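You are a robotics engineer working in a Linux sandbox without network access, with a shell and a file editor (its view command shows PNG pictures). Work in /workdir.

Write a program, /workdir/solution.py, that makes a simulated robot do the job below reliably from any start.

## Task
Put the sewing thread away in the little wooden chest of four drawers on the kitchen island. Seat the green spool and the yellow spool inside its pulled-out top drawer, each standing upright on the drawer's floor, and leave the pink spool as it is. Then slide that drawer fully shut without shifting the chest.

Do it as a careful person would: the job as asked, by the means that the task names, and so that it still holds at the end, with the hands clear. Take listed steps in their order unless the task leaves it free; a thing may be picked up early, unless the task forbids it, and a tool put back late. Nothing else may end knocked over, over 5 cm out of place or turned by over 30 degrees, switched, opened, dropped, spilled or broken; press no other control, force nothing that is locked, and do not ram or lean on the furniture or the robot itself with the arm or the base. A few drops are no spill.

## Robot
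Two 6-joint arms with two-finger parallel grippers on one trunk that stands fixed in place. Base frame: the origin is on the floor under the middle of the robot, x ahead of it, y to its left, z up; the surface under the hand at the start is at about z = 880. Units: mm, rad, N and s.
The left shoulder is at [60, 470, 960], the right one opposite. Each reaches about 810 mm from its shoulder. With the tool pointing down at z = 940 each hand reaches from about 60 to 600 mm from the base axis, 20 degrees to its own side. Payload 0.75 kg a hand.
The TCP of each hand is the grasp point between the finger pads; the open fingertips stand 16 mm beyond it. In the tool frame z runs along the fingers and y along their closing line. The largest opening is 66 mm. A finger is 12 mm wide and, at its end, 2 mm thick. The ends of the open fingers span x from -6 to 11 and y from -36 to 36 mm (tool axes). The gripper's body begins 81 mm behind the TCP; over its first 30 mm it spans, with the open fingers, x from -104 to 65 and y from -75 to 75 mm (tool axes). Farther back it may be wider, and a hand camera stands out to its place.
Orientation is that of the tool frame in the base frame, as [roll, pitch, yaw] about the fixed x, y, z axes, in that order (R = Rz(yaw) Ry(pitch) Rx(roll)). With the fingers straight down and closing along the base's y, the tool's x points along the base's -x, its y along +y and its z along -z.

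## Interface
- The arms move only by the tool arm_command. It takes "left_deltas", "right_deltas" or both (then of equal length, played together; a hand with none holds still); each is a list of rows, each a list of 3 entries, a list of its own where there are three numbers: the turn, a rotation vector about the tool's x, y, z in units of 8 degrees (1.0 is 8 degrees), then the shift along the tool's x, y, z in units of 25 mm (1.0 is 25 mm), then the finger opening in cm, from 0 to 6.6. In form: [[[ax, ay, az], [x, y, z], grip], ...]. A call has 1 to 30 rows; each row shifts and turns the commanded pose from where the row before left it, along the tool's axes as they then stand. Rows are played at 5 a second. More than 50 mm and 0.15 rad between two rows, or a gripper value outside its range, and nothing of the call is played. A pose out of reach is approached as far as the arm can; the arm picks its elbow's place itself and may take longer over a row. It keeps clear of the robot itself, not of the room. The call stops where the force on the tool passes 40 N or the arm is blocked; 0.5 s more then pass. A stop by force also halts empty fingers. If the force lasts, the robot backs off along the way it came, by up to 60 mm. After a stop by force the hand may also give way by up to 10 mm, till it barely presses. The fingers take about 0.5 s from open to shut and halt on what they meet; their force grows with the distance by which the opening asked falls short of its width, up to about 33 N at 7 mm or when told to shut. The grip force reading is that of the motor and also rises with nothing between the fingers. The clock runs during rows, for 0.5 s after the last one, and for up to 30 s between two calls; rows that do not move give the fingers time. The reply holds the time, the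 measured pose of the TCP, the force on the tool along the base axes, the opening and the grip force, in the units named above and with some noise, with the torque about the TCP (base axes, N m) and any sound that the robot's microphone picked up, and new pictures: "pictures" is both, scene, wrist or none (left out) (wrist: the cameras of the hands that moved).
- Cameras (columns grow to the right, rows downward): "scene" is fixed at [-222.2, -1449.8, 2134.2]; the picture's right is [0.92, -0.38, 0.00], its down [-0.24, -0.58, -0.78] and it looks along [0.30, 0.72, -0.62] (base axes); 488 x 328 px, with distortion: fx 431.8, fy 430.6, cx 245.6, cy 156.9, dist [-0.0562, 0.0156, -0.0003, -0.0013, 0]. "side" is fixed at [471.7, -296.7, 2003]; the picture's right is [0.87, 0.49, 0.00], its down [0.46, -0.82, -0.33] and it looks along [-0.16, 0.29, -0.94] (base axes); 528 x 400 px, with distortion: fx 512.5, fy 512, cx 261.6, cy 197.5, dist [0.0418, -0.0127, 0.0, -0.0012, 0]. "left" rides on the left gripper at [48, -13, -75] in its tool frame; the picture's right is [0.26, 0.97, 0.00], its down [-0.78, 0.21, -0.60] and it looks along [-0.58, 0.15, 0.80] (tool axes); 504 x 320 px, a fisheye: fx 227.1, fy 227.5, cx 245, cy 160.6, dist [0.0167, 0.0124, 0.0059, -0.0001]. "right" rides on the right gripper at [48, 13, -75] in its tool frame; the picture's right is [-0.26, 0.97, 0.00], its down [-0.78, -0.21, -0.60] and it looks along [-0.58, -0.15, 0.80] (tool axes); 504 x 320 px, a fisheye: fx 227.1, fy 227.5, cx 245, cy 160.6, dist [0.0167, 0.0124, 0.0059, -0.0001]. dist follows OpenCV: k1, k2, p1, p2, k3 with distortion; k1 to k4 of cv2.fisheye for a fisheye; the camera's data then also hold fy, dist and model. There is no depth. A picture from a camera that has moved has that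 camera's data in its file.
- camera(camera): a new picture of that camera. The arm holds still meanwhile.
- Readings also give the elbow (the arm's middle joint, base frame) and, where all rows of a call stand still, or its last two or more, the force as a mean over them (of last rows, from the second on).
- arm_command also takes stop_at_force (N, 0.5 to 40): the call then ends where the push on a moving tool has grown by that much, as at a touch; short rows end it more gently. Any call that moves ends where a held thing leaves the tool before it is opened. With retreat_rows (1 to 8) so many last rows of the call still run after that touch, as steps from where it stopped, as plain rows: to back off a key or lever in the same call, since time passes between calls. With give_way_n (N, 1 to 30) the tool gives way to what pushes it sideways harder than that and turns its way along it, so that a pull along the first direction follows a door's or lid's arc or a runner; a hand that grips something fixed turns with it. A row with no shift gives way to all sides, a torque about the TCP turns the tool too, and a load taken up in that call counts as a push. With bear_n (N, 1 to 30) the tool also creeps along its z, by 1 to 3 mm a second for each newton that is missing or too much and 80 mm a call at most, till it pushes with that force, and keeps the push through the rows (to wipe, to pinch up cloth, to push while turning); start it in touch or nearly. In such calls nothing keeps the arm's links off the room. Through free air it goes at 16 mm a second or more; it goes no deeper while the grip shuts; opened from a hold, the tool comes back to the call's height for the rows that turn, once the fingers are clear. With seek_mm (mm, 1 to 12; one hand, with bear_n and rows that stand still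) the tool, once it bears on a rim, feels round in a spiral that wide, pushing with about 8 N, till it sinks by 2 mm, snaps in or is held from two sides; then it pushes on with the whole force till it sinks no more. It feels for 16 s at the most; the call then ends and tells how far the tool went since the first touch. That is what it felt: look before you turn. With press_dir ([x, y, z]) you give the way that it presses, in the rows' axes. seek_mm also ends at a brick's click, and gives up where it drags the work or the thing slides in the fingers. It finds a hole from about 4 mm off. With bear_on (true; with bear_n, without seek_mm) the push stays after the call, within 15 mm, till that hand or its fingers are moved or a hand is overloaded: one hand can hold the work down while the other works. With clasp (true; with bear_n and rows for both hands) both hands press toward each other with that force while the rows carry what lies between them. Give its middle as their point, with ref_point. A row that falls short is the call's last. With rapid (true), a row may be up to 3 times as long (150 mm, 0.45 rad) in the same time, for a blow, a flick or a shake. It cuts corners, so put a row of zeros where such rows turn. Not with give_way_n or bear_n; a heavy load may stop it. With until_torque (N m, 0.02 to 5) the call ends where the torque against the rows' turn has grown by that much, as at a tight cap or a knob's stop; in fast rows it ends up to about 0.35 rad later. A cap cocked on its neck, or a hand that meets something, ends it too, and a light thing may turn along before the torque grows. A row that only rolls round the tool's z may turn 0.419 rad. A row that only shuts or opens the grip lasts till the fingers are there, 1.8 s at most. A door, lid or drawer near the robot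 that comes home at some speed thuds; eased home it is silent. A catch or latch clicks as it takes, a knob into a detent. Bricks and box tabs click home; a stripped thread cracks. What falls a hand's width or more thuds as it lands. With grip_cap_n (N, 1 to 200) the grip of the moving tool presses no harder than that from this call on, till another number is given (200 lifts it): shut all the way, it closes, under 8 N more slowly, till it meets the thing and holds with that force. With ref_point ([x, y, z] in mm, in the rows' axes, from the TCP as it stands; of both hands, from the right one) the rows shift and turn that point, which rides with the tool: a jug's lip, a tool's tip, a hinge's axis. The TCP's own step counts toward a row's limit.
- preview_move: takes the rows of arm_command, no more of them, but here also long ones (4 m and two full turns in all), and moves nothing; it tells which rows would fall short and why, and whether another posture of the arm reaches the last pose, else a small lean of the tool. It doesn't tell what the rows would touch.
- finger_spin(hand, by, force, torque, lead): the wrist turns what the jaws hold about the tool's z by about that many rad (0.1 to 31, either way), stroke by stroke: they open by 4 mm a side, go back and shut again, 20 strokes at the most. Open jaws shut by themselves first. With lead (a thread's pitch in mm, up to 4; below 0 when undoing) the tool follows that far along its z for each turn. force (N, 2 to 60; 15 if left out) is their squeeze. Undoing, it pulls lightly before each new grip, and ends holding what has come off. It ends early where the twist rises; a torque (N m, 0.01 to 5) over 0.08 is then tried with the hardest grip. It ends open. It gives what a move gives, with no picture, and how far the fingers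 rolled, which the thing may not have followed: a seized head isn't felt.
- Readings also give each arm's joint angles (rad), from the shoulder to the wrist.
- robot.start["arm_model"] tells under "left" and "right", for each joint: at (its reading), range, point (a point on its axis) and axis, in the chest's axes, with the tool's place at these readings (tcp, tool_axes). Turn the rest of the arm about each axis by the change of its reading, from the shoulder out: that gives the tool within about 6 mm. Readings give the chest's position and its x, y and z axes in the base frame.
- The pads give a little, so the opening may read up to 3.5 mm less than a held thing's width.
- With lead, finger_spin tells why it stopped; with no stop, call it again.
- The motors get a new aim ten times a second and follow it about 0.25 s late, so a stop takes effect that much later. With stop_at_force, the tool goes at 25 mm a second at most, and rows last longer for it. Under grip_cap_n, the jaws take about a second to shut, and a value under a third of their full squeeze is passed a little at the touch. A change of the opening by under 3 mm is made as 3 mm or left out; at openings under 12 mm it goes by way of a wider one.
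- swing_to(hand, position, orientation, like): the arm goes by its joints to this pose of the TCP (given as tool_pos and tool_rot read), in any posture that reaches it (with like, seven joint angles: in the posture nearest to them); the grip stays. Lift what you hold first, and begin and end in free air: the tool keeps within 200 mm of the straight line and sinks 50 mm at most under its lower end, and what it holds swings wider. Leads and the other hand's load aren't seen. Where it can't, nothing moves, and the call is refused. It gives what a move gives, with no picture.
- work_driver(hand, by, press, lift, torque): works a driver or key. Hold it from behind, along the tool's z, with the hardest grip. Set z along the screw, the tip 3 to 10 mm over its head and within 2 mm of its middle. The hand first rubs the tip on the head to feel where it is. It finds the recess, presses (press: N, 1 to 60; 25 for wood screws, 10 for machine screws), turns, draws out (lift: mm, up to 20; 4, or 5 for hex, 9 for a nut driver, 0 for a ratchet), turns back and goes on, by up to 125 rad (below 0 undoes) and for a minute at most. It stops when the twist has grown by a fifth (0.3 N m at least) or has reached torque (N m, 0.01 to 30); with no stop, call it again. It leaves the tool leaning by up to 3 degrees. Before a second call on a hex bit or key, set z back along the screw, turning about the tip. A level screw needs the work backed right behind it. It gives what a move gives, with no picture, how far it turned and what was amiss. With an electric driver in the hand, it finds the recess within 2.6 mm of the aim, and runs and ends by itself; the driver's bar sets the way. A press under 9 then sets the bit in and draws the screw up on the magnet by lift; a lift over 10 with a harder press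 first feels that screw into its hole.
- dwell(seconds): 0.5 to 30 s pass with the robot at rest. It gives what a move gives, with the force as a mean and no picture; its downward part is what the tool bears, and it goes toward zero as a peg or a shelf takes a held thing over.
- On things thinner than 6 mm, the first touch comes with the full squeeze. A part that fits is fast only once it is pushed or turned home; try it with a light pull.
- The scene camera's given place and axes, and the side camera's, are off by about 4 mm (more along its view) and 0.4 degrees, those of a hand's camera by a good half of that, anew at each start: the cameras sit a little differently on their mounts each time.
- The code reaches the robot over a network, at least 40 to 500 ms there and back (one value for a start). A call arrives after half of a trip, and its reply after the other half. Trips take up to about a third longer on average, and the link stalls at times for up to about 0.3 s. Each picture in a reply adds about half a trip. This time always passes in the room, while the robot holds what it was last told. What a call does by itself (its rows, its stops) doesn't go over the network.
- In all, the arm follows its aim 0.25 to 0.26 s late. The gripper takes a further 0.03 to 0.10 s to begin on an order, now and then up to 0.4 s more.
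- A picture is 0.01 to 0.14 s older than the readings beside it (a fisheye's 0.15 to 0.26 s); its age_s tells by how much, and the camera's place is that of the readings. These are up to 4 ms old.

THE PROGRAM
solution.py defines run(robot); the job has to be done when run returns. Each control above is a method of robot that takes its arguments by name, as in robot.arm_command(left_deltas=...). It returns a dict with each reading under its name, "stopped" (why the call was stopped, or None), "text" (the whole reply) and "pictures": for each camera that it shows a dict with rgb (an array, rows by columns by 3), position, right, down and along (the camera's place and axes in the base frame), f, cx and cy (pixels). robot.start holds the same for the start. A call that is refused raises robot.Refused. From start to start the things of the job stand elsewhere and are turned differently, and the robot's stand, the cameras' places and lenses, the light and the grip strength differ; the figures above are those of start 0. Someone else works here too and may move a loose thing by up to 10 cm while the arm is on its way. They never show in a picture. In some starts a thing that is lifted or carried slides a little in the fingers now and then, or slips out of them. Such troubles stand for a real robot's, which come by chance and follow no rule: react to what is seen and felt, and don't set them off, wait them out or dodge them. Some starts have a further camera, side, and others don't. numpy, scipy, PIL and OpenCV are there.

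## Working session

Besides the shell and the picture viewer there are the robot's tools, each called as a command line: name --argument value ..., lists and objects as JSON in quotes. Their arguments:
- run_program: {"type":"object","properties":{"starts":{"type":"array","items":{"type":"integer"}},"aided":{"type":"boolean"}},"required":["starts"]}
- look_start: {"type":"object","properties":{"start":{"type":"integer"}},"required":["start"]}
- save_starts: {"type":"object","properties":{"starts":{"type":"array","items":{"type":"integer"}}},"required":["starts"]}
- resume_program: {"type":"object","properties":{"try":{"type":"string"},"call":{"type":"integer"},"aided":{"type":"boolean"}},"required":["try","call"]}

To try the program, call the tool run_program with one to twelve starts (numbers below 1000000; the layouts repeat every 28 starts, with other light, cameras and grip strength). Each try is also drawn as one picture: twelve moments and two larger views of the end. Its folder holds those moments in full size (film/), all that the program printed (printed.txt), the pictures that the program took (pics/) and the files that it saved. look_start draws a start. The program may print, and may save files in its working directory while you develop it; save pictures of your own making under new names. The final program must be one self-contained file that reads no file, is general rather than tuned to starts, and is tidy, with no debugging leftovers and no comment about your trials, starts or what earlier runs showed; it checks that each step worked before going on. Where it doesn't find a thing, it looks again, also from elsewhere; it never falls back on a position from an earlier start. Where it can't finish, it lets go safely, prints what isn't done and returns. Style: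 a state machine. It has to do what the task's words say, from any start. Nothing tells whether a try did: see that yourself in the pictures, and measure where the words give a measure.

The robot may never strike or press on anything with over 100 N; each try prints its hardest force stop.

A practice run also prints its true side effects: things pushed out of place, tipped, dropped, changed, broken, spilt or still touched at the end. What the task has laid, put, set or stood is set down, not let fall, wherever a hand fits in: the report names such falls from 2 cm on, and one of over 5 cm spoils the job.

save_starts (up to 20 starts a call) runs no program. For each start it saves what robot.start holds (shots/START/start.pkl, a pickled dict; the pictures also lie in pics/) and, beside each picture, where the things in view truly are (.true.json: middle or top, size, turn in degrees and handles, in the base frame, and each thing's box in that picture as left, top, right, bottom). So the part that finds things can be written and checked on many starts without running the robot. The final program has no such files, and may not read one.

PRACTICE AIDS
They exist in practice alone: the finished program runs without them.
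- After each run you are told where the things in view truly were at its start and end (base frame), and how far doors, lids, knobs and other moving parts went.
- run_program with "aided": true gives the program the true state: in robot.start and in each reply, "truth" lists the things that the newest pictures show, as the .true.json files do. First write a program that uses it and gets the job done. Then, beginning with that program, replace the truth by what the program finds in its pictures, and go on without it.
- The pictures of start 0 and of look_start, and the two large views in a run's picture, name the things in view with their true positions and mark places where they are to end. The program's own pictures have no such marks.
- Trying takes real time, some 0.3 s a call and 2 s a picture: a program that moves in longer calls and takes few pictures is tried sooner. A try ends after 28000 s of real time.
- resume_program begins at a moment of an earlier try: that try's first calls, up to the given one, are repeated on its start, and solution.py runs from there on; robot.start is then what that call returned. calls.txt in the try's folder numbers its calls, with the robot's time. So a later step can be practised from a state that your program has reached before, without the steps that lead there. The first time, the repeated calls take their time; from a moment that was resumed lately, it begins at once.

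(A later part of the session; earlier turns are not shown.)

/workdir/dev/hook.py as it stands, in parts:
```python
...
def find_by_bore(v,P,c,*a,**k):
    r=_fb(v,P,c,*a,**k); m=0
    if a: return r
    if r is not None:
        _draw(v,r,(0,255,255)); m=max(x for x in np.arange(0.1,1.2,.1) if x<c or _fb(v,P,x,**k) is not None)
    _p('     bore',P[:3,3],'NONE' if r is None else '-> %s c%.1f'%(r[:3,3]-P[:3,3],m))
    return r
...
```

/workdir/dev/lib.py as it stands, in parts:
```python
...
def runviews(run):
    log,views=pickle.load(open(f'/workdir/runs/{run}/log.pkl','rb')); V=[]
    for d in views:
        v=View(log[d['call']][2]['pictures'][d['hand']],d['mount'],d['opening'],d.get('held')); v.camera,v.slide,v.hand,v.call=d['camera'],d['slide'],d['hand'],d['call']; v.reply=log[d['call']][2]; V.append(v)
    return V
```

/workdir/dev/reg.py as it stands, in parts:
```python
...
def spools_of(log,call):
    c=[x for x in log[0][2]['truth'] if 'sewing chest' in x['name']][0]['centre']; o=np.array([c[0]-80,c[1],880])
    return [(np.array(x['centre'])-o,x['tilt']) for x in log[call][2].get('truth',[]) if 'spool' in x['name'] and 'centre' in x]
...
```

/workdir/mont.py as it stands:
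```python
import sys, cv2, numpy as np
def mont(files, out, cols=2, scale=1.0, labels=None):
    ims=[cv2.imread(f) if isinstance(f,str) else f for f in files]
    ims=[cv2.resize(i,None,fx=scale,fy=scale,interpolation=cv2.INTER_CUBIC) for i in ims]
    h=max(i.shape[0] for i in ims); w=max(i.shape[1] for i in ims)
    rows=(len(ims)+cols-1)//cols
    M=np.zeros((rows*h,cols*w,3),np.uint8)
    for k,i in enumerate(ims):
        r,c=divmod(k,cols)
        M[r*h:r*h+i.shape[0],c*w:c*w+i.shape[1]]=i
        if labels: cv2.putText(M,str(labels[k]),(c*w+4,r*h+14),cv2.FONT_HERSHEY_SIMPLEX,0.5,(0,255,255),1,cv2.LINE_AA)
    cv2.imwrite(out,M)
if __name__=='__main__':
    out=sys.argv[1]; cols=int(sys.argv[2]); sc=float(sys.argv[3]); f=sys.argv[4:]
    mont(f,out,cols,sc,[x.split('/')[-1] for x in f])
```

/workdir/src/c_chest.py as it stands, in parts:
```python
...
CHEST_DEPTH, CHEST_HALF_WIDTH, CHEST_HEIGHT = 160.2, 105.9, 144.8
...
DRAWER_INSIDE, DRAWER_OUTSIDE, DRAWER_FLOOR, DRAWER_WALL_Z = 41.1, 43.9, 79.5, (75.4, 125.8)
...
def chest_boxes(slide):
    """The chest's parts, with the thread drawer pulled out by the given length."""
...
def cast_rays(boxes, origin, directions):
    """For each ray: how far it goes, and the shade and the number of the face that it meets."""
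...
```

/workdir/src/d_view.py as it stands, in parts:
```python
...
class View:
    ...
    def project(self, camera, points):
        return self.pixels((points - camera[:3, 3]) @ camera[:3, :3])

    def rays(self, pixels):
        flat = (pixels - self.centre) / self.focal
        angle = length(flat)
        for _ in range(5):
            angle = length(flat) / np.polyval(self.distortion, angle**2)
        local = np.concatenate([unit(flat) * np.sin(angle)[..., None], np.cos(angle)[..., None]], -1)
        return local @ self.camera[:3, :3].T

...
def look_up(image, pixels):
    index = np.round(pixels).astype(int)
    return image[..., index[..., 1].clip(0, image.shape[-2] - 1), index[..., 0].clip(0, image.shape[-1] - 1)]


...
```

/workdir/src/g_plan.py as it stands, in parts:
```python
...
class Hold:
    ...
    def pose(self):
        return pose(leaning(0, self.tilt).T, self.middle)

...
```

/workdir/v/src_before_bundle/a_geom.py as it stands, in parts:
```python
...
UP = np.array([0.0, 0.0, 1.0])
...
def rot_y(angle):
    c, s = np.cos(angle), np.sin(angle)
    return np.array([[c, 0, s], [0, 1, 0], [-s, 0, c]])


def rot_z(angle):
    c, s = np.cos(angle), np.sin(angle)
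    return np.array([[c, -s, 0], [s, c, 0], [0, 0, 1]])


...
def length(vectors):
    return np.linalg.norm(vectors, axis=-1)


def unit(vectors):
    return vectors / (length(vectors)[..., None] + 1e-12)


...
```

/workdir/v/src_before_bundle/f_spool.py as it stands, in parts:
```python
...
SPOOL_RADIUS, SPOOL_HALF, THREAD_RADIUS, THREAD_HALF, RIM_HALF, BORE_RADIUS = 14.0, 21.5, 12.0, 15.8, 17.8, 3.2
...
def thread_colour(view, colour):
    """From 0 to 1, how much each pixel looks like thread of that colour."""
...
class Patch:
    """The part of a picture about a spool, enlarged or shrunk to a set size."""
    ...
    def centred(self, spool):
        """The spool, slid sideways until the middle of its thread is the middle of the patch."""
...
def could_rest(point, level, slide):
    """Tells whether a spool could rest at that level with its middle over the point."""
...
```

View /workdir/v/m.png

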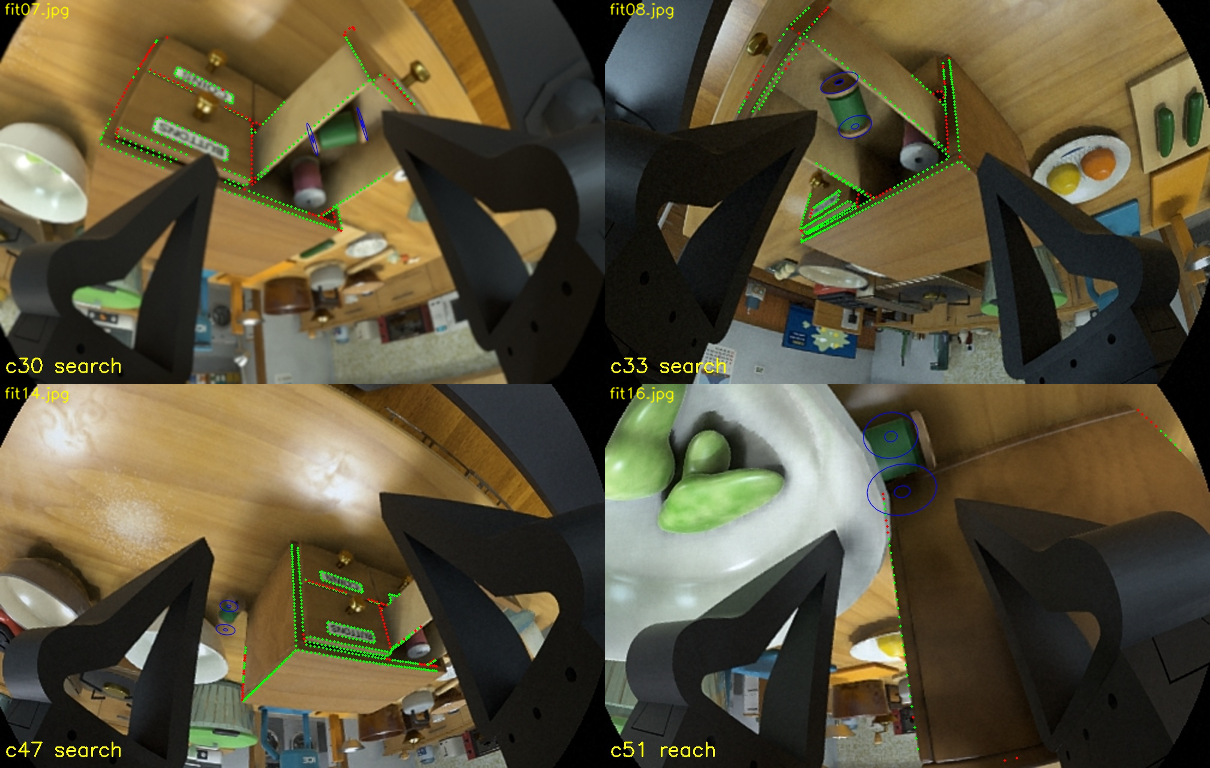

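```bash
cd /workdir/dev && export OMP_NUM_THREADS=1 OPENBLAS_NUM_THREADS=1; cat > t38.py <<'E'
# all hypotheses of the finder per view, to tune the choice between standing and lying
import lib,os
from lib import *
from reg import spools_of
from multiprocessing import Pool
def hyps(view,colour):
    thread, eye, out = thread_colour(view, colour), view.camera[:3, 3], []
    _, _, stats, middles = cv2.connectedComponentsWithStats((thread > 0.5).astype(np.uint8))
    for area, middle in sorted(zip(stats[1:, cv2.CC_STAT_AREA], middles[1:].tolist()), reverse=True)[:14]:
        ray = view.rays(np.array(middle))
        for level in (0.0, DRAWER_FLOOR, CHEST_HEIGHT):
            distance = (level + 18 - eye[2]) / min(ray[2], -0.05); centre = eye + ray * distance; size = area * (distance / view.focal[0]) ** 2
            if distance < 40 or area < 12 or not 40 < size < 1900 or not could_rest(centre, level, view.slide): continue
            patch = Patch(view, thread, centre); standing = pose(np.eye(3), [*centre[:2], level + SPOOL_HALF])
            fit = patch.fit(patch.centred(standing), np.eye(3), [0, 0, 0, 30, 30, 0.7])
            b=max([0]+[c for c in(.1,.15,.2,.3) if find_by_bore(view, fit.pose, c, 4.0) is not None])
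            top=fit.pose[:3,3]+SPOOL_HALF*UP; vis=bool(look_up(view.backdrop,view.project(view.camera,top))) and cast_rays(chest_boxes(view.slide),eye,unit(top-eye)[None])[0][0]>length(top-eye)-3
            out.append(dict(p=fit.pose,ov=fit.overlap,mis=fit.misfit,bore=b,vis=vis,d=distance,slope=-unit(top-eye)[2],lying=False))
            if fit.misfit-.25*(b>=.2)>0.1:
                for yaw in np.arange(4) * np.pi / 4:
                    lying = pose(rot_z(yaw) @ rot_y(np.pi / 2), [*centre[:2], level + SPOOL_RADIUS]); f=patch.fit(patch.centred(lying), np.eye(3), [0, 0, 1, 30, 30, 0.7], 6)
                    out.append(dict(p=f.pose,ov=f.overlap,mis=f.misfit,d=distance,lying=True))
    return out
def one(run):
    f=f'/workdir/v/hyp_{run}.pkl'
    if os.path.exists(f): return pickle.load(open(f,'rb'))
    V=runviews(run); log,D=pickle.load(open(f'/workdir/runs/{run}/log.pkl','rb')); out=[]
    for i,v in enumerate(V):
        if D[i]['state'] not in('survey','search','reach','grasp','verify','inspect') or i>45: continue
        S=spools_of(log,v.call)
        if len(S)<3: continue
        for (c,t),col in zip(S,('green','yellow')):
            if D[i]['held'] is not None and D[i]['colour']==col: continue
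            out.append((run,i,D[i]['state'],col,c,t,v.camera[:3,3],hyps(v,col)))
    pickle.dump(out,open(f,'wb')); return out
def load(prefixes):
    runs=[r for r in sorted(os.listdir('/workdir/runs')) if any(r.startswith(a) for a in prefixes) and os.path.exists(f'/workdir/runs/{r}/log.pkl')]
    with Pool(2) as p: return sum(p.map(one,runs,1),[])
if __name__=='__main__':
    R=load(sys.argv[1:])
    for run,i,st,col,c,t,eye,H in R:
        S=[h for h in H if not h['lying'] and length(h['p'][:3,3]-c)<25]; L=[h for h in H if h['lying'] and length(h['p'][:3,3]-c)<25]
        if not S: continue
        s=min(S,key=lambda h:h['mis']); l=min(L,key=lambda h:h['mis'],default=None)
        if (t>45 or s['bore']<.2) and max(s['ov'],l['ov'] if l else 0)>.55 and s['d']<420 and not(run=='016_start2027' and i>9) and not(run=='016_start2016' and i>24):
            print(run[9:],i,st[:3],col[0],'LIE' if t>45 else 'std','d%d sl%.2f'%(s['d'],s['slope']),'S %.2f %.2f b%.2f %s'%(s['ov'],s['mis'],s['bore'],'vis' if s['vis'] else 'hid'),'L %.2f %.2f'%(l['ov'],l['mis']) if l else '')
E
time timeout 570 python3 t38.py 012 013 016 > ../v/h.txt; grep LIE ../v/h.txt; grep -c std ../v/h.txt; grep std ../v/h.txt | awk '$13!="" && $15-$10<0.12' | head -40
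```

```text
2016 10 sea g LIE d339 sl0.72 S 0.59 0.43 b0.00 vis L 0.87 0.13
2016 12 sea g LIE d411 sl0.52 S 0.70 0.31 b0.00 vis L 0.90 0.12
2016 13 sea g LIE d338 sl0.72 S 0.60 0.42 b0.00 vis L 0.88 0.12
2016 14 sea g LIE d411 sl0.53 S 0.73 0.29 b0.00 vis L 0.87 0.14
2016 15 rea g LIE d140 sl0.77 S 0.47 0.55 b0.30 vis L 0.76 0.24
2016 16 rea g LIE d127 sl0.73 S 0.57 0.44 b0.30 vis L 0.71 0.30
2016 18 sea g LIE d345 sl0.71 S 0.55 0.46 b0.00 vis L 0.78 0.23
2016 19 sea g LIE d407 sl0.52 S 0.76 0.24 b0.00 vis L 0.80 0.22
2016 20 sea g LIE d349 sl0.70 S 0.55 0.47 b0.00 vis L 0.78 0.23
2016 21 sea g LIE d407 sl0.52 S 0.77 0.23 b0.00 vis L 0.81 0.20
2016 23 sea g LIE d340 sl0.70 S 0.57 0.44 b0.00 vis L 0.78 0.23
2016 24 sea g LIE d413 sl0.53 S 0.74 0.26 b0.00 vis L 0.81 0.21
2021 7 sea g LIE d292 sl0.76 S 0.61 0.42 b0.00 vis L 0.90 0.10
2021 8 sea g LIE d312 sl0.81 S 0.50 0.53 b0.00 vis L 0.89 0.11
2021 9 rea g LIE d136 sl0.93 S 0.16 0.88 b0.00 vis L 0.87 0.13
2021 10 gra g LIE d89 sl0.84 S 0.29 0.77 b0.00 vis L 0.87 0.13
2027 7 sea g LIE d220 sl0.62 S 0.69 0.33 b0.00 vis L 0.90 0.10
2027 8 sea g LIE d210 sl0.69 S 0.65 0.37 b0.00 vis L 0.90 0.11
2027 9 sea g LIE d199 sl0.71 S 0.61 0.40 b0.00 vis L 0.91 0.10
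47
40 12 ver y std d351 sl0.51 S 0.80 0.23 b0.10 vis L 0.73 0.27
41 12 ver y std d335 sl0.50 S 0.89 0.11 b0.00 hid L 0.82 0.18
41 23 ins y std d184 sl0.73 S 0.67 0.34 b0.10 hid L 0.57 0.43
44 15 sea y std d316 sl0.30 S 0.80 0.20 b0.00 hid L 0.80 0.21
46 3 sur g std d334 sl0.64 S 0.61 0.39 b0.00 hid L 0.62 0.38
1028 0 sur g std d418 sl0.71 S 0.77 0.23 b0.00 hid L 0.72 0.28
1030 18 sea y std d275 sl0.36 S 0.76 0.24 b0.00 vis L 0.77 0.25
1030 19 sea y std d249 sl0.41 S 0.78 0.23 b0.15 vis L 0.80 0.20
1030 20 sea y std d249 sl0.41 S 0.78 0.22 b0.10 vis L 0.81 0.20
1030 21 sea y std d249 sl0.41 S 0.79 0.22 b0.10 vis L 0.81 0.20
1030 22 sea y std d250 sl0.41 S 0.78 0.22 b0.15 vis L 0.81 0.20
1030 23 sea y std d251 sl0.41 S 0.78 0.22 b0.10 vis L 0.80 0.20
1030 24 sea y std d251 sl0.41 S 0.77 0.24 b0.15 vis L 0.81 0.20
1030 25 sea y std d251 sl0.42 S 0.77 0.24 b0.00 vis L 0.80 0.20
1030 26 sea y std d248 sl0.42 S 0.77 0.23 b0.10 vis L 0.80 0.20
1030 27 sea y std d251 sl0.40 S 0.78 0.23 b0.15 vis L 0.81 0.20
1030 28 sea y std d251 sl0.41 S 0.78 0.22 b0.15 vis L 0.81 0.20
1030 30 sea y std d250 sl0.41 S 0.78 0.23 b0.15 vis L 0.81 0.20
1030 31 sea y std d252 sl0.41 S 0.78 0.23 b0.10 vis L 0.81 0.20
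1030 33 sea y std d250 sl0.42 S 0.77 0.23 b0.10 vis L 0.80 0.21
1030 35 sea y std d251 sl0.41 S 0.78 0.23 b0.00 vis L 0.81 0.20
1030 36 sea y std d250 sl0.40 S 0.78 0.22 b0.15 vis L 0.81 0.20
1031 14 ver y std d326 sl0.55 S 0.72 0.28 b0.00 hid L 0.82 0.18
1032 13 rea y std d242 sl0.36 S 0.84 0.16 b0.00 hid L 0.77 0.25
1032 14 gra y std d231 sl0.14 S 0.85 0.15 b0.00 vis L 0.76 0.24
1032 15 gra y std d231 sl0.17 S 0.82 0.18 b0.00 vis L 0.75 0.25
1032 23 sea y std d333 sl0.31 S 0.81 0.19 b0.00 vis L 0.79 0.22
1033 4 rea y std d385 sl0.21 S 0.79 0.21 b0.00 vis L 0.80 0.22
1033 6 gra y std d376 sl0.11 S 0.87 0.13 b0.00 hid L 0.84 0.16
1033 22 ins y std d190 sl0.73 S 0.67 0.34 b0.15 vis L 0.55 0.45
1035 1 sur y std d373 sl0.64 S 0.66 0.35 b0.15 vis L 0.69 0.33
real	1m10.521s
user	1m51.023s
sys	0m3.912s
```

```bash
cd /workdir; ls; wc -l src/*.py; cat build.py
```

```text
build.py
dev
mont.py
pics
runs
shots
solution.py
src
start0
tr.sh
truth.py
v
   78 src/a_geom.py
   61 src/b_arm.py
  102 src/c_chest.py
  170 src/d_view.py
  115 src/e_world.py
  170 src/f_spool.py
  224 src/g_plan.py
   96 src/h_rig.py
  457 src/i_job.py
 1473 total
import sys,glob
parts=[f for f in sorted(glob.glob('/workdir/src/*.py'))]
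extra=sys.argv[1:]
if any('exp' in e for e in extra): parts=[p for p in parts if '_job' not in p]
open('/workdir/solution.py','w').write('\n\n'.join(open(f).read() for f in parts+['/workdir/dev/'+e+'.py' for e in extra]))
```

```bash
cd /workdir; cat src/a_geom.py src/b_arm.py src/c_chest.py src/d_view.py
```

```text
"""Seat the green and the yellow spool in the chest's open drawer, then slide the drawer shut.

The hand cameras do all the measuring. A model of the chest's edges is fitted to each picture,
which tells where the hand truly is; a filter learns the arms' joint offsets from that. Unless a
name says otherwise, places are in the chest's frame: its origin is on the table under the middle
of the chest's front, x points into the chest, y to the left and z up. Units are mm, rad and N.
"""
from collections import Counter
from dataclasses import dataclass
from itertools import product

import cv2
import numpy as np
from scipy.ndimage import center_of_mass, map_coordinates
from scipy.spatial.transform import Rotation

# ------------------------------------------------------------------------------------ geometry

UP = np.array([0.0, 0.0, 1.0])


def turn(vector):
    return Rotation.from_rotvec(vector).as_matrix()


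def turn_vector(matrix):
    return Rotation.from_matrix(matrix).as_rotvec()


def rot_y(angle):
    c, s = np.cos(angle), np.sin(angle)
    return np.array([[c, 0, s], [0, 1, 0], [-s, 0, c]])


def rot_z(angle):
    c, s = np.cos(angle), np.sin(angle)
    return np.array([[c, -s, 0], [s, c, 0], [0, 0, 1]])


def pose(rotation, position):
    matrix = np.eye(4)
    matrix[:3, :3], matrix[:3, 3] = rotation, position
    return matrix


def inverse(frame):
    return pose(frame[:3, :3].T, -frame[:3, :3].T @ frame[:3, 3])


def apply(frame, points):
    return np.asarray(points, float) @ frame[:3, :3].T + frame[:3, 3]


def shifted(frame, offset):
    return pose(frame[:3, :3], frame[:3, 3] + offset)


def nudged(frame, step):
    """The frame turned about its own origin by step[:3] and shifted by step[3:6]."""
    return pose(turn(step[:3]) @ frame[:3, :3], frame[:3, 3] + step[3:6])


def difference(frame, reference):
    """The step that nudges the reference onto the frame."""
    return np.r_[turn_vector(frame[:3, :3] @ reference[:3, :3].T), frame[:3, 3] - reference[:3, 3]]


def length(vectors):
    return np.linalg.norm(vectors, axis=-1)


def unit(vectors):
    return vectors / (length(vectors)[..., None] + 1e-12)


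def leaning(heading, tilt):
    """Tool axes with the fingers tilted from straight down toward a heading (both in degrees)."""
    return rot_z(np.radians(heading)) @ rot_y(np.pi - np.radians(tilt))
# ------------------------------------------------------------------------- the arms and the hands

HANDS = ("left", "right")
SHOULDERS = {"left": np.array([60.0, 470.0, 960.0]), "right": np.array([60.0, -470.0, 960.0])}
UPPER_ARM, FOREARM, WRIST_TO_TCP, ELBOW_KINK = 305.85, 300.0, 200.0, 0.196
FULL_STRETCH, MILD_STRETCH = 580.0, 558.0  # from shoulder to wrist
JOINT_RANGES = np.array([[-2.9, -1.6, 0.2, -2.9, 0.25, -2.9], [2.9, 1.15, 2.6, 2.9, 2.08, 2.9]])
FULLY_OPEN = 66.0

# Cross-sections of a finger: z, least and most x, inner and outer y from the jaw's face.
FINGER = np.array([[16.2, 0, 9, 0, 2.5], [0, -6, 12, 0, 9.5], [-21, -13.5, 16.5, 2, 18],
                   [-53, -25, 34, 4, 28], [-81, -20, 34, 5, 30]])
# Rail, camera, camera bracket and wrist, as the opposite corners of boxes in the tool frame.
HAND_BODY = np.array([[[-25, -75, -108], [27, 75, -81]], [[25, -35, -100], [65, 35, -72]],
                      [[-106, -25, -148], [-25, 25, -103]], [[-40, -40, -240], [40, 40, -108]]])
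BODY_MARGIN = 6.0


def forward_kinematics(hand, joints):
    """The tool's pose in the base frame."""
    axes = rot_z(joints[0])
    wrist = SHOULDERS[hand] + UPPER_ARM * (axes @ rot_y(joints[1] + ELBOW_KINK))[:, 2]
    axes = axes @ rot_y(joints[1] + joints[2])
    wrist = wrist + FOREARM * axes[:, 2]
    axes = axes @ rot_z(joints[3]) @ rot_y(joints[4]) @ rot_z(joints[5])
    return pose(axes, wrist + WRIST_TO_TCP * axes[:, 2])


def inverse_kinematics(hand, tool):
    """The joint angles, elbow up, for a tool pose in the base frame, or as near to it as can be."""
    wrist = tool[:3, 3] - WRIST_TO_TCP * tool[:3, 2] - SHOULDERS[hand]
    span = min(length(wrist), UPPER_ARM + FOREARM - 1)
    waist, slope = np.arctan2(wrist[1], wrist[0]), np.arctan2(length(wrist[:2]), wrist[2])
    upper = slope - np.arccos((UPPER_ARM**2 + span**2 - FOREARM**2) / (2 * UPPER_ARM * span))
    fore = slope + np.arccos((FOREARM**2 + span**2 - UPPER_ARM**2) / (2 * FOREARM * span))
    rest = (rot_z(waist) @ rot_y(fore)).T @ tool[:3, :3]
    return np.array([waist, upper - ELBOW_KINK, fore - upper + ELBOW_KINK,
                     np.arctan2(rest[1, 2], rest[0, 2]), np.arccos(np.clip(rest[2, 2], -1, 1)),
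                     np.arctan2(rest[2, 1], -rest[2, 0])])


def finger_outline(opening, spacing=5.0):
    """The corners of both fingers' cross-sections, as [finger, section, corner, xyz]."""
    z = np.linspace(FINGER[0, 0], FINGER[-1, 0], int((FINGER[0, 0] - FINGER[-1, 0]) / spacing) + 1)
    x0, x1, y0, y1 = (np.interp(-z, -FINGER[:, 0], FINGER[:, i]) for i in range(1, 5))
    corners = np.stack([np.c_[x, y + opening / 2, z] for x in (x0, x1) for y in (y0, y1)], 1)
    return np.stack([corners, corners * [1, -1, 1]])


def body_points(spacing=22.0):
    """Points on the surface of the hand's body, with a margin for what lies between them."""
    points = []
    for low, high in HAND_BODY:
        counts = np.ceil((high - low) / spacing).astype(int) + 1
        grid = np.array(list(product(*(np.linspace(0, 1, n) for n in counts))))
        grid = grid[np.isin(grid[:, :2], (0, 1)).any(1) | (grid[:, 2] == 1)]
        points.append(low - BODY_MARGIN + grid * (high - low + 2 * BODY_MARGIN))
    return np.concatenate(points)


BODY_POINTS = body_points()
# ------------------------------------------------------------------------------ the chest's shape

CHEST_DEPTH, CHEST_HALF_WIDTH, CHEST_HEIGHT = 160.2, 105.9, 144.8
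TOP_BOARD, SIDE_BOARD, FRONT_BOARD, END_WALL = 6.7, 8.7, 8.1, 2.8
DRAWER_Y, DRAWER_PITCH, DRAWER_LENGTH, FULL_SLIDE = 49.8, 65.3, 145.0, 112.3
DRAWER_INSIDE, DRAWER_OUTSIDE, DRAWER_FLOOR, DRAWER_WALL_Z = 41.1, 43.9, 79.5, (75.4, 125.8)
FRONT_HALF_WIDTH, FRONT_Z = 48.4, (70.7, 134.6)
LABEL_HALF_WIDTH, LABEL_Z, KNOB_Z, KNOB_OUT = 27.6, (114.0, 127.1), 98.0, 16.0
TABLE_SHADE, NO_SHADE = 0.66, -1.0
NEAR = 200.0


@dataclass
class Box:
    low: np.ndarray
    high: np.ndarray
    shades: tuple  # how bright its front, its sides and its top look
    slides: bool
    edged: bool


def chest_boxes(slide):
    """The chest's parts, with the thread drawer pulled out by the given length."""
    boxes = []

    def add(x, y, z, shades=(NO_SHADE,) * 3, slides=False, edged=True):
        corners = np.sort(np.array([x, y, z], float), 1).T - [slide * slides, 0, 0]
        boxes.append(Box(*corners, shades, slides, edged and shades[0] != NO_SHADE))

    def about(middle, half):
        return middle - half, middle + half

    depth, inner, ceiling = (0, CHEST_DEPTH), CHEST_HALF_WIDTH - SIDE_BOARD, CHEST_HEIGHT - TOP_BOARD
    add(depth, about(0, CHEST_HALF_WIDTH), (ceiling, CHEST_HEIGHT), (0.25, 0.33, 0.62))
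    add((1, CHEST_DEPTH), (-inner, inner), (0, FRONT_Z[0]), (0.15,) * 3, edged=False)
    add((1, CHEST_DEPTH), (-inner, 3), (FRONT_Z[0], ceiling), (0.15,) * 3, edged=False)
    for side in (-1, 1):
        add(depth, (side * inner, side * CHEST_HALF_WIDTH), (0, ceiling), (0.25, 0.33, 0.33))
        add((0, DRAWER_LENGTH), DRAWER_Y + side * np.array([DRAWER_INSIDE, DRAWER_OUTSIDE]),
            DRAWER_WALL_Z, (0.5, 0.55, 0.8), True)
    inside = about(DRAWER_Y, DRAWER_INSIDE)
    add((0, DRAWER_LENGTH), inside, (DRAWER_WALL_Z[0], DRAWER_FLOOR), (0.5, 0.5, 0.7), True, False)
    add((0, END_WALL), inside, DRAWER_WALL_Z, (0.55, 0.55, 0.8), True)
    add((DRAWER_LENGTH - END_WALL, DRAWER_LENGTH), inside, DRAWER_WALL_Z, (0.2,) * 3, True, False)
    for y, drop in product((DRAWER_Y, -DRAWER_Y), (0, DRAWER_PITCH)):
        slides, face = y > 0 and drop == 0, -FRONT_BOARD
        add((face, 0), about(y, FRONT_HALF_WIDTH), np.subtract(FRONT_Z, drop), (0.3, 0.35, 0.52), slides)
        add((face - 0.2, face), about(y, LABEL_HALF_WIDTH), np.subtract(LABEL_Z, drop), (0.62,) * 3, slides)
        add(about(face - KNOB_OUT, 6), about(y, 10), about(KNOB_Z - drop, 10), slides=slides)
        add((face - KNOB_OUT, face), about(y, 5), about(KNOB_Z - drop, 5), slides=slides)
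    return boxes


def cast_rays(boxes, origin, directions):
    """For each ray: how far it goes, and the shade and the number of the face that it meets."""
    low, high = np.array([b.low for b in boxes]), np.array([b.high for b in boxes])
    steps = 1 / np.where(np.abs(directions) < 1e-9, 1e-9, directions)[:, None, :]
    first, second = (low - origin) * steps, (high - origin) * steps
    entries = np.minimum(first, second)
    entry, leave = entries.max(2), np.maximum(first, second).min(2)
    distances = np.where((entry < leave) & (entry > 0), entry, np.inf)
    rays, nearest = np.arange(len(directions)), distances.argmin(1)
    axis, distance = entries[rays, nearest].argmax(1), distances[rays, nearest]
    met, shades = np.isfinite(distance), np.array([b.shades for b in boxes])[nearest, axis]
    return distance, np.where(met, shades, TABLE_SHADE), np.where(met, 3 * nearest + axis, -1)


@dataclass
class Edges:
    points: np.ndarray
    tangents: np.ndarray
    to_bright: np.ndarray
    slides: np.ndarray
    coarseness: np.ndarray  # near edges are matched more loosely, as the model's faults show larger


def visible_edges(slide, eye, spacing=4.0):
    """Points along those edges of the chest that show as a step of brightness from the eye.

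    The lowest are left out, as they vanish in the chest's shadow on the table.
    """
    boxes, samples = chest_boxes(slide), []
    for box, axis in product((b for b in boxes if b.edged), range(3)):
        size, across = box.high - box.low, [(axis + 1) % 3, (axis + 2) % 3]
        count = int(size[axis] / spacing)
        for corner in product(*((0, 1) if size[i] > 1 else (0,) for i in across)):
            shares = np.zeros((count, 3))
            shares[:, axis], shares[:, across] = (np.arange(count) + 0.5) / max(count, 1), corner
            samples.append(np.c_[box.low + shares * size, np.tile([axis, box.slides], (count, 1))])
    samples = np.concatenate(samples)
    points, tangents = samples[:, :3], np.eye(3)[samples[:, 3].astype(int)]
    distance, sight = length(points - eye), unit(points - eye)
    aside = unit(np.cross(sight, tangents))
    (far_a, shade_a, face_a), (far_b, shade_b, face_b) = (
        cast_rays(boxes, eye, unit(sight + side * aside)) for side in (0.003, -0.003))
    contrast = np.log(np.abs(shade_a / shade_b))
    keep = ((np.minimum(far_a, far_b) > distance - 5) & (face_a != face_b)
            & (np.minimum(np.abs(far_a - distance), np.abs(far_b - distance)) < 5)
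            & (np.minimum(shade_a, shade_b) > 0) & (np.abs(contrast) > 0.2)
            & (np.abs((sight * tangents).sum(1)) < 0.97) & (points[:, 2] > 8))
    parts = points, tangents, aside * np.sign(contrast)[:, None], samples[:, 4], np.clip(NEAR / distance, 1, 3)
    return Edges(*(part[keep] for part in parts))
# -------------------------------------------------------------------------- pictures and edge fits

FIELD_OF_VIEW = 1.17
# Sharp edges of a finger that its camera sees: two ends, and the way to the bright side.
FINGER_EDGES = np.array([[[9.28, 4.01, 13.54], [16.6, 18.02, -21.4], [1, 0, 0.5]],
                         [[-1.65, 0.02, 13.2], [-18.2, 4.47, -33.58], [-1, 0, 0]],
                         [[2.02, -0.27, 16.17], [7.03, -0.22, 16.29], [0, 0, 1]]])


def blank(mask, pixels):
    cv2.fillConvexPoly(mask, cv2.convexHull(np.round(pixels).reshape(-1, 2).astype(np.int32)), 0)


def shrunk(mask, margin):
    return cv2.erode(mask, np.ones((2 * margin + 1,) * 2, np.uint8), borderType=cv2.BORDER_CONSTANT, borderValue=0)


class View:
    """A picture from a hand's fisheye camera; `camera` is that camera's pose once it is known."""

    def __init__(self, picture, mount, opening, held=None):
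        self.focal = np.array([picture["f"], picture["fy"]])
        self.centre = np.array([picture["cx"], picture["cy"]])
        self.distortion = np.r_[np.asarray(picture["dist"])[::-1], 1]
        self.rgb = picture["rgb"].astype(np.float32)
        self.brightness = cv2.GaussianBlur(self.rgb @ np.float32([0.25, 0.35, 0.4]), (0, 0), 0.6) + 20
        self.mount, self.opening, self.camera, self.slide = mount, opening, None, None
        self.shows_chest = self.shows_drawer = self.lacks_chest = False
        self.free = np.zeros(self.brightness.shape, np.uint8)
        cv2.circle(self.free, tuple(self.centre.astype(int).tolist()), int(self.focal[0] * FIELD_OF_VIEW), 1, -1)
        for finger in self.project(mount, finger_outline(opening, 12.0)):
            for pair in zip(finger, finger[1:]):
                blank(self.free, np.concatenate(pair))
        self.backdrop = shrunk(self.free, 5)
        if held is not None:
            blank(self.backdrop, self.project(mount, apply(held, 1.2 * SPOOL_RINGS)))

    def pixels(self, local):
        radius = length(local[..., :2]) + 1e-9
        angle = np.arctan2(radius, local[..., 2])
        scale = angle * np.polyval(self.distortion, angle**2) / radius
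        return local[..., :2] * scale[..., None] * self.focal + self.centre

    def project(self, camera, points):
        return self.pixels((points - camera[:3, 3]) @ camera[:3, :3])

    def rays(self, pixels):
        flat = (pixels - self.centre) / self.focal
        angle = length(flat)
        for _ in range(5):
            angle = length(flat) / np.polyval(self.distortion, angle**2)
        local = np.concatenate([unit(flat) * np.sin(angle)[..., None], np.cos(angle)[..., None]], -1)
        return local @ self.camera[:3, :3].T

    def edge_pixels(self, camera, edges):
        """Where edges lie in the picture, their directions and their normals to the bright side."""
        pixels = self.project(camera, edges.points)
        along = unit(self.project(camera, edges.points + 0.5 * edges.tangents) - pixels)
        normals = along[:, ::-1] * [-1, 1]
        bright = self.project(camera, edges.points + 0.5 * edges.to_bright) - pixels
        return pixels, along, normals * np.sign((normals * bright).sum(1))[:, None]

    def nearest_steps(self, pixels, along, normals, radius):
        """How far along each normal the likeliest rise in brightness lies, and its height."""
        offsets = np.arange(-radius - 1, radius + 1.01, 0.5)
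        probes = pixels[:, None] + normals[:, None] * offsets[:, None] + np.multiply.outer([-1, 0, 1], along)[:, :, None]
        profiles = map_coordinates(self.brightness, [probes[..., 1], probes[..., 0]], order=1, mode="nearest").mean(0)
        rises = (profiles[:, 2:] - profiles[:, :-2]) / profiles.mean(1, keepdims=True)
        before, here, after, offsets = rises[:, :-2], rises[:, 1:-1], rises[:, 2:], offsets[2:-2]
        peaks = (here >= after) & (here > before) & (here > 0.025)
        merits = peaks * np.minimum(here, 0.15) * np.exp(-((offsets / radius) ** 2))
        best = np.arange(len(pixels)), merits.argmax(1)
        bend = np.minimum(before[best] - 2 * here[best] + after[best], -1e-6)
        refined = offsets[best[1]] + 0.25 * np.clip((before[best] - after[best]) / bend, -1, 1)
        return refined, here[best] * peaks[best]


def look_up(image, pixels):
    index = np.round(pixels).astype(int)
    return image[..., index[..., 1].clip(0, image.shape[-2] - 1), index[..., 0].clip(0, image.shape[-1] - 1)]


@dataclass
class Fit:
    camera: np.ndarray
    slide: float
    information: np.ndarray  # on the camera's turn and shift and on the slide, per square pixel
    matched: int = 0
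    expected: int = 0
    drawer_share: float = 0.0  # of the drawer's edges that are matched

    @property
    def merit(self):
        return self.matched - 0.4 * self.expected

    @property
    def sound(self):
        return self.matched >= max(30, 0.4 * self.expected)


def fit_edges(view, edges_from, free, start, guess, covariance, radii):
    """Move a camera pose and the drawer's slide from the start until the edges lie on the picture's.

    Start and guess are (camera, slide); the guess holds the fit as firmly as its covariance says.
    """
    (camera, slide), stiffness = start, np.linalg.inv(covariance)
    for radius in radii:
        edges = edges_from(slide, camera[:3, 3])
        pixels, along, normals = view.edge_pixels(camera, edges)
        shown = look_up(free, pixels) > 0
        if shown.sum() < 15:
            return Fit(*guess, np.zeros((7, 7)))
        strides = normals * edges.coarseness[:, None]
        offsets, heights = view.nearest_steps(pixels[shown], along[shown], strides[shown], radius)
        slopes = [((view.project(nudged(camera, step), edges.points) - pixels) * normals).sum(1) / step.sum()
                  for step in np.diag([1e-4] * 3 + [1e-2] * 3)]
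        slopes = (np.stack(slopes + [slopes[3] * edges.slides]) / edges.coarseness).T[shown]
        pull, step = stiffness @ np.r_[difference(guess[0], camera), guess[1] - slide], np.zeros(7)
        for _ in range(6):
            misses = offsets - slopes @ step
            weights = np.minimum(heights / 0.1, 1) / (1 + (misses / (0.3 * radius)) ** 2) ** 2
            information = slopes.T @ (slopes * weights[:, None])
            step = np.linalg.solve(information + stiffness, slopes.T @ (weights * offsets) + pull)
        camera, slide = nudged(camera, step), max(slide + step[6], -1.5)
    matched = (np.abs(offsets - slopes @ step) < 0.9) & (heights > 0.04)
    drawer = matched[edges.slides[shown] > 0]
    return Fit(camera, slide, information, int(matched.sum()), len(matched), drawer.sum() / max(len(drawer), 30))


def measure_mount(view):
    """The camera's true pose on its hand, from the edges of the open fingers."""
    parts = []
    for (first, last, to_bright), mirror in product(FINGER_EDGES, ([1, 1, 1], [1, -1, 1])):
        points = np.linspace(first, last, int(length(last - first) / 3) + 3) + [0, view.opening / 2, 0]
        parts += [np.array([point, unit(last - first), to_bright]) * mirror for point in points]
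    edges = Edges(*np.swapaxes(parts, 0, 1), np.zeros(len(parts)), np.ones(len(parts)))
    guess, covariance = (view.mount, 0.0), np.diag([0.003] * 3 + [2.0] * 4) ** 2
    fit = fit_edges(view, lambda *_: edges, np.ones_like(view.free), guess, guess, covariance, (16, 12, 8, 4, 3, 2))
    return fit.camera if fit.sound else None


def search_chest(view, guesses, covariance, seeds=6):
    """Fit the chest from poor guesses: try many poses about each, then refine the likeliest."""
    smooth, free = cv2.GaussianBlur(np.log(view.brightness), (0, 0), 0.8), view.backdrop
    dx, dy = (cv2.Sobel(smooth, cv2.CV_32F, *order) / 0.48 for order in ((1, 0), (0, 1)))
    angles = np.arange(16)[:, None, None] * np.pi / 8
    evidence = dx * np.cos(angles) + dy * np.sin(angles) - 1.5 * np.abs(dy * np.cos(angles) - dx * np.sin(angles))
    evidence = np.stack([cv2.GaussianBlur(cv2.dilate(layer, np.ones((5, 5), np.uint8)), (0, 0), 2.0)
                         for layer in np.clip(evidence, 0, 1)])
    evidence, random = (evidence - 0.4) * free, np.random.default_rng(0)

    def likeliest(start, spread, count):
        camera, slide = start
        edges = visible_edges(slide, camera[:3, 3], 8.0)
        normals = view.edge_pixels(camera, edges)[2]
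        layers = np.round(np.arctan2(normals[:, 1], normals[:, 0]) * 8 / np.pi).astype(int) % 16
        steps = spread * random.multivariate_normal(np.zeros(7), covariance, count)
        steps[:, 6] = np.maximum(steps[:, 6], -slide)
        points = edges.points - steps[:, 6, None, None] * np.outer(edges.slides, [1, 0, 0])
        local = (points - (camera[:3, 3] + steps[:, None, 3:6])) @ (turn(steps[:, :3]) @ camera[:3, :3])
        index = np.round(view.pixels(local.astype(np.float32))).astype(int).clip(0, np.array(free.shape[::-1]) - 1)
        scores = evidence[layers, index[..., 1], index[..., 0]].sum(1)
        return [(scores[i], (nudged(camera, steps[i]), slide + steps[i, 6])) for i in np.argsort(-scores)[:seeds]]

    found = [(*best, guess) for guess in guesses for best in likeliest(guess, 1.0, max(600, 5000 // len(guesses)))]
    fits = []
    for _, start, guess in sorted(found, key=lambda entry: -entry[0])[:seeds]:
        start = likeliest(start, 0.35, 1000)[0][1]
        fits.append(fit_edges(view, visible_edges, free, start, guess, covariance, (6, 4, 3, 2, 2)))
    return max(fits, key=lambda fit: fit.merit)
```

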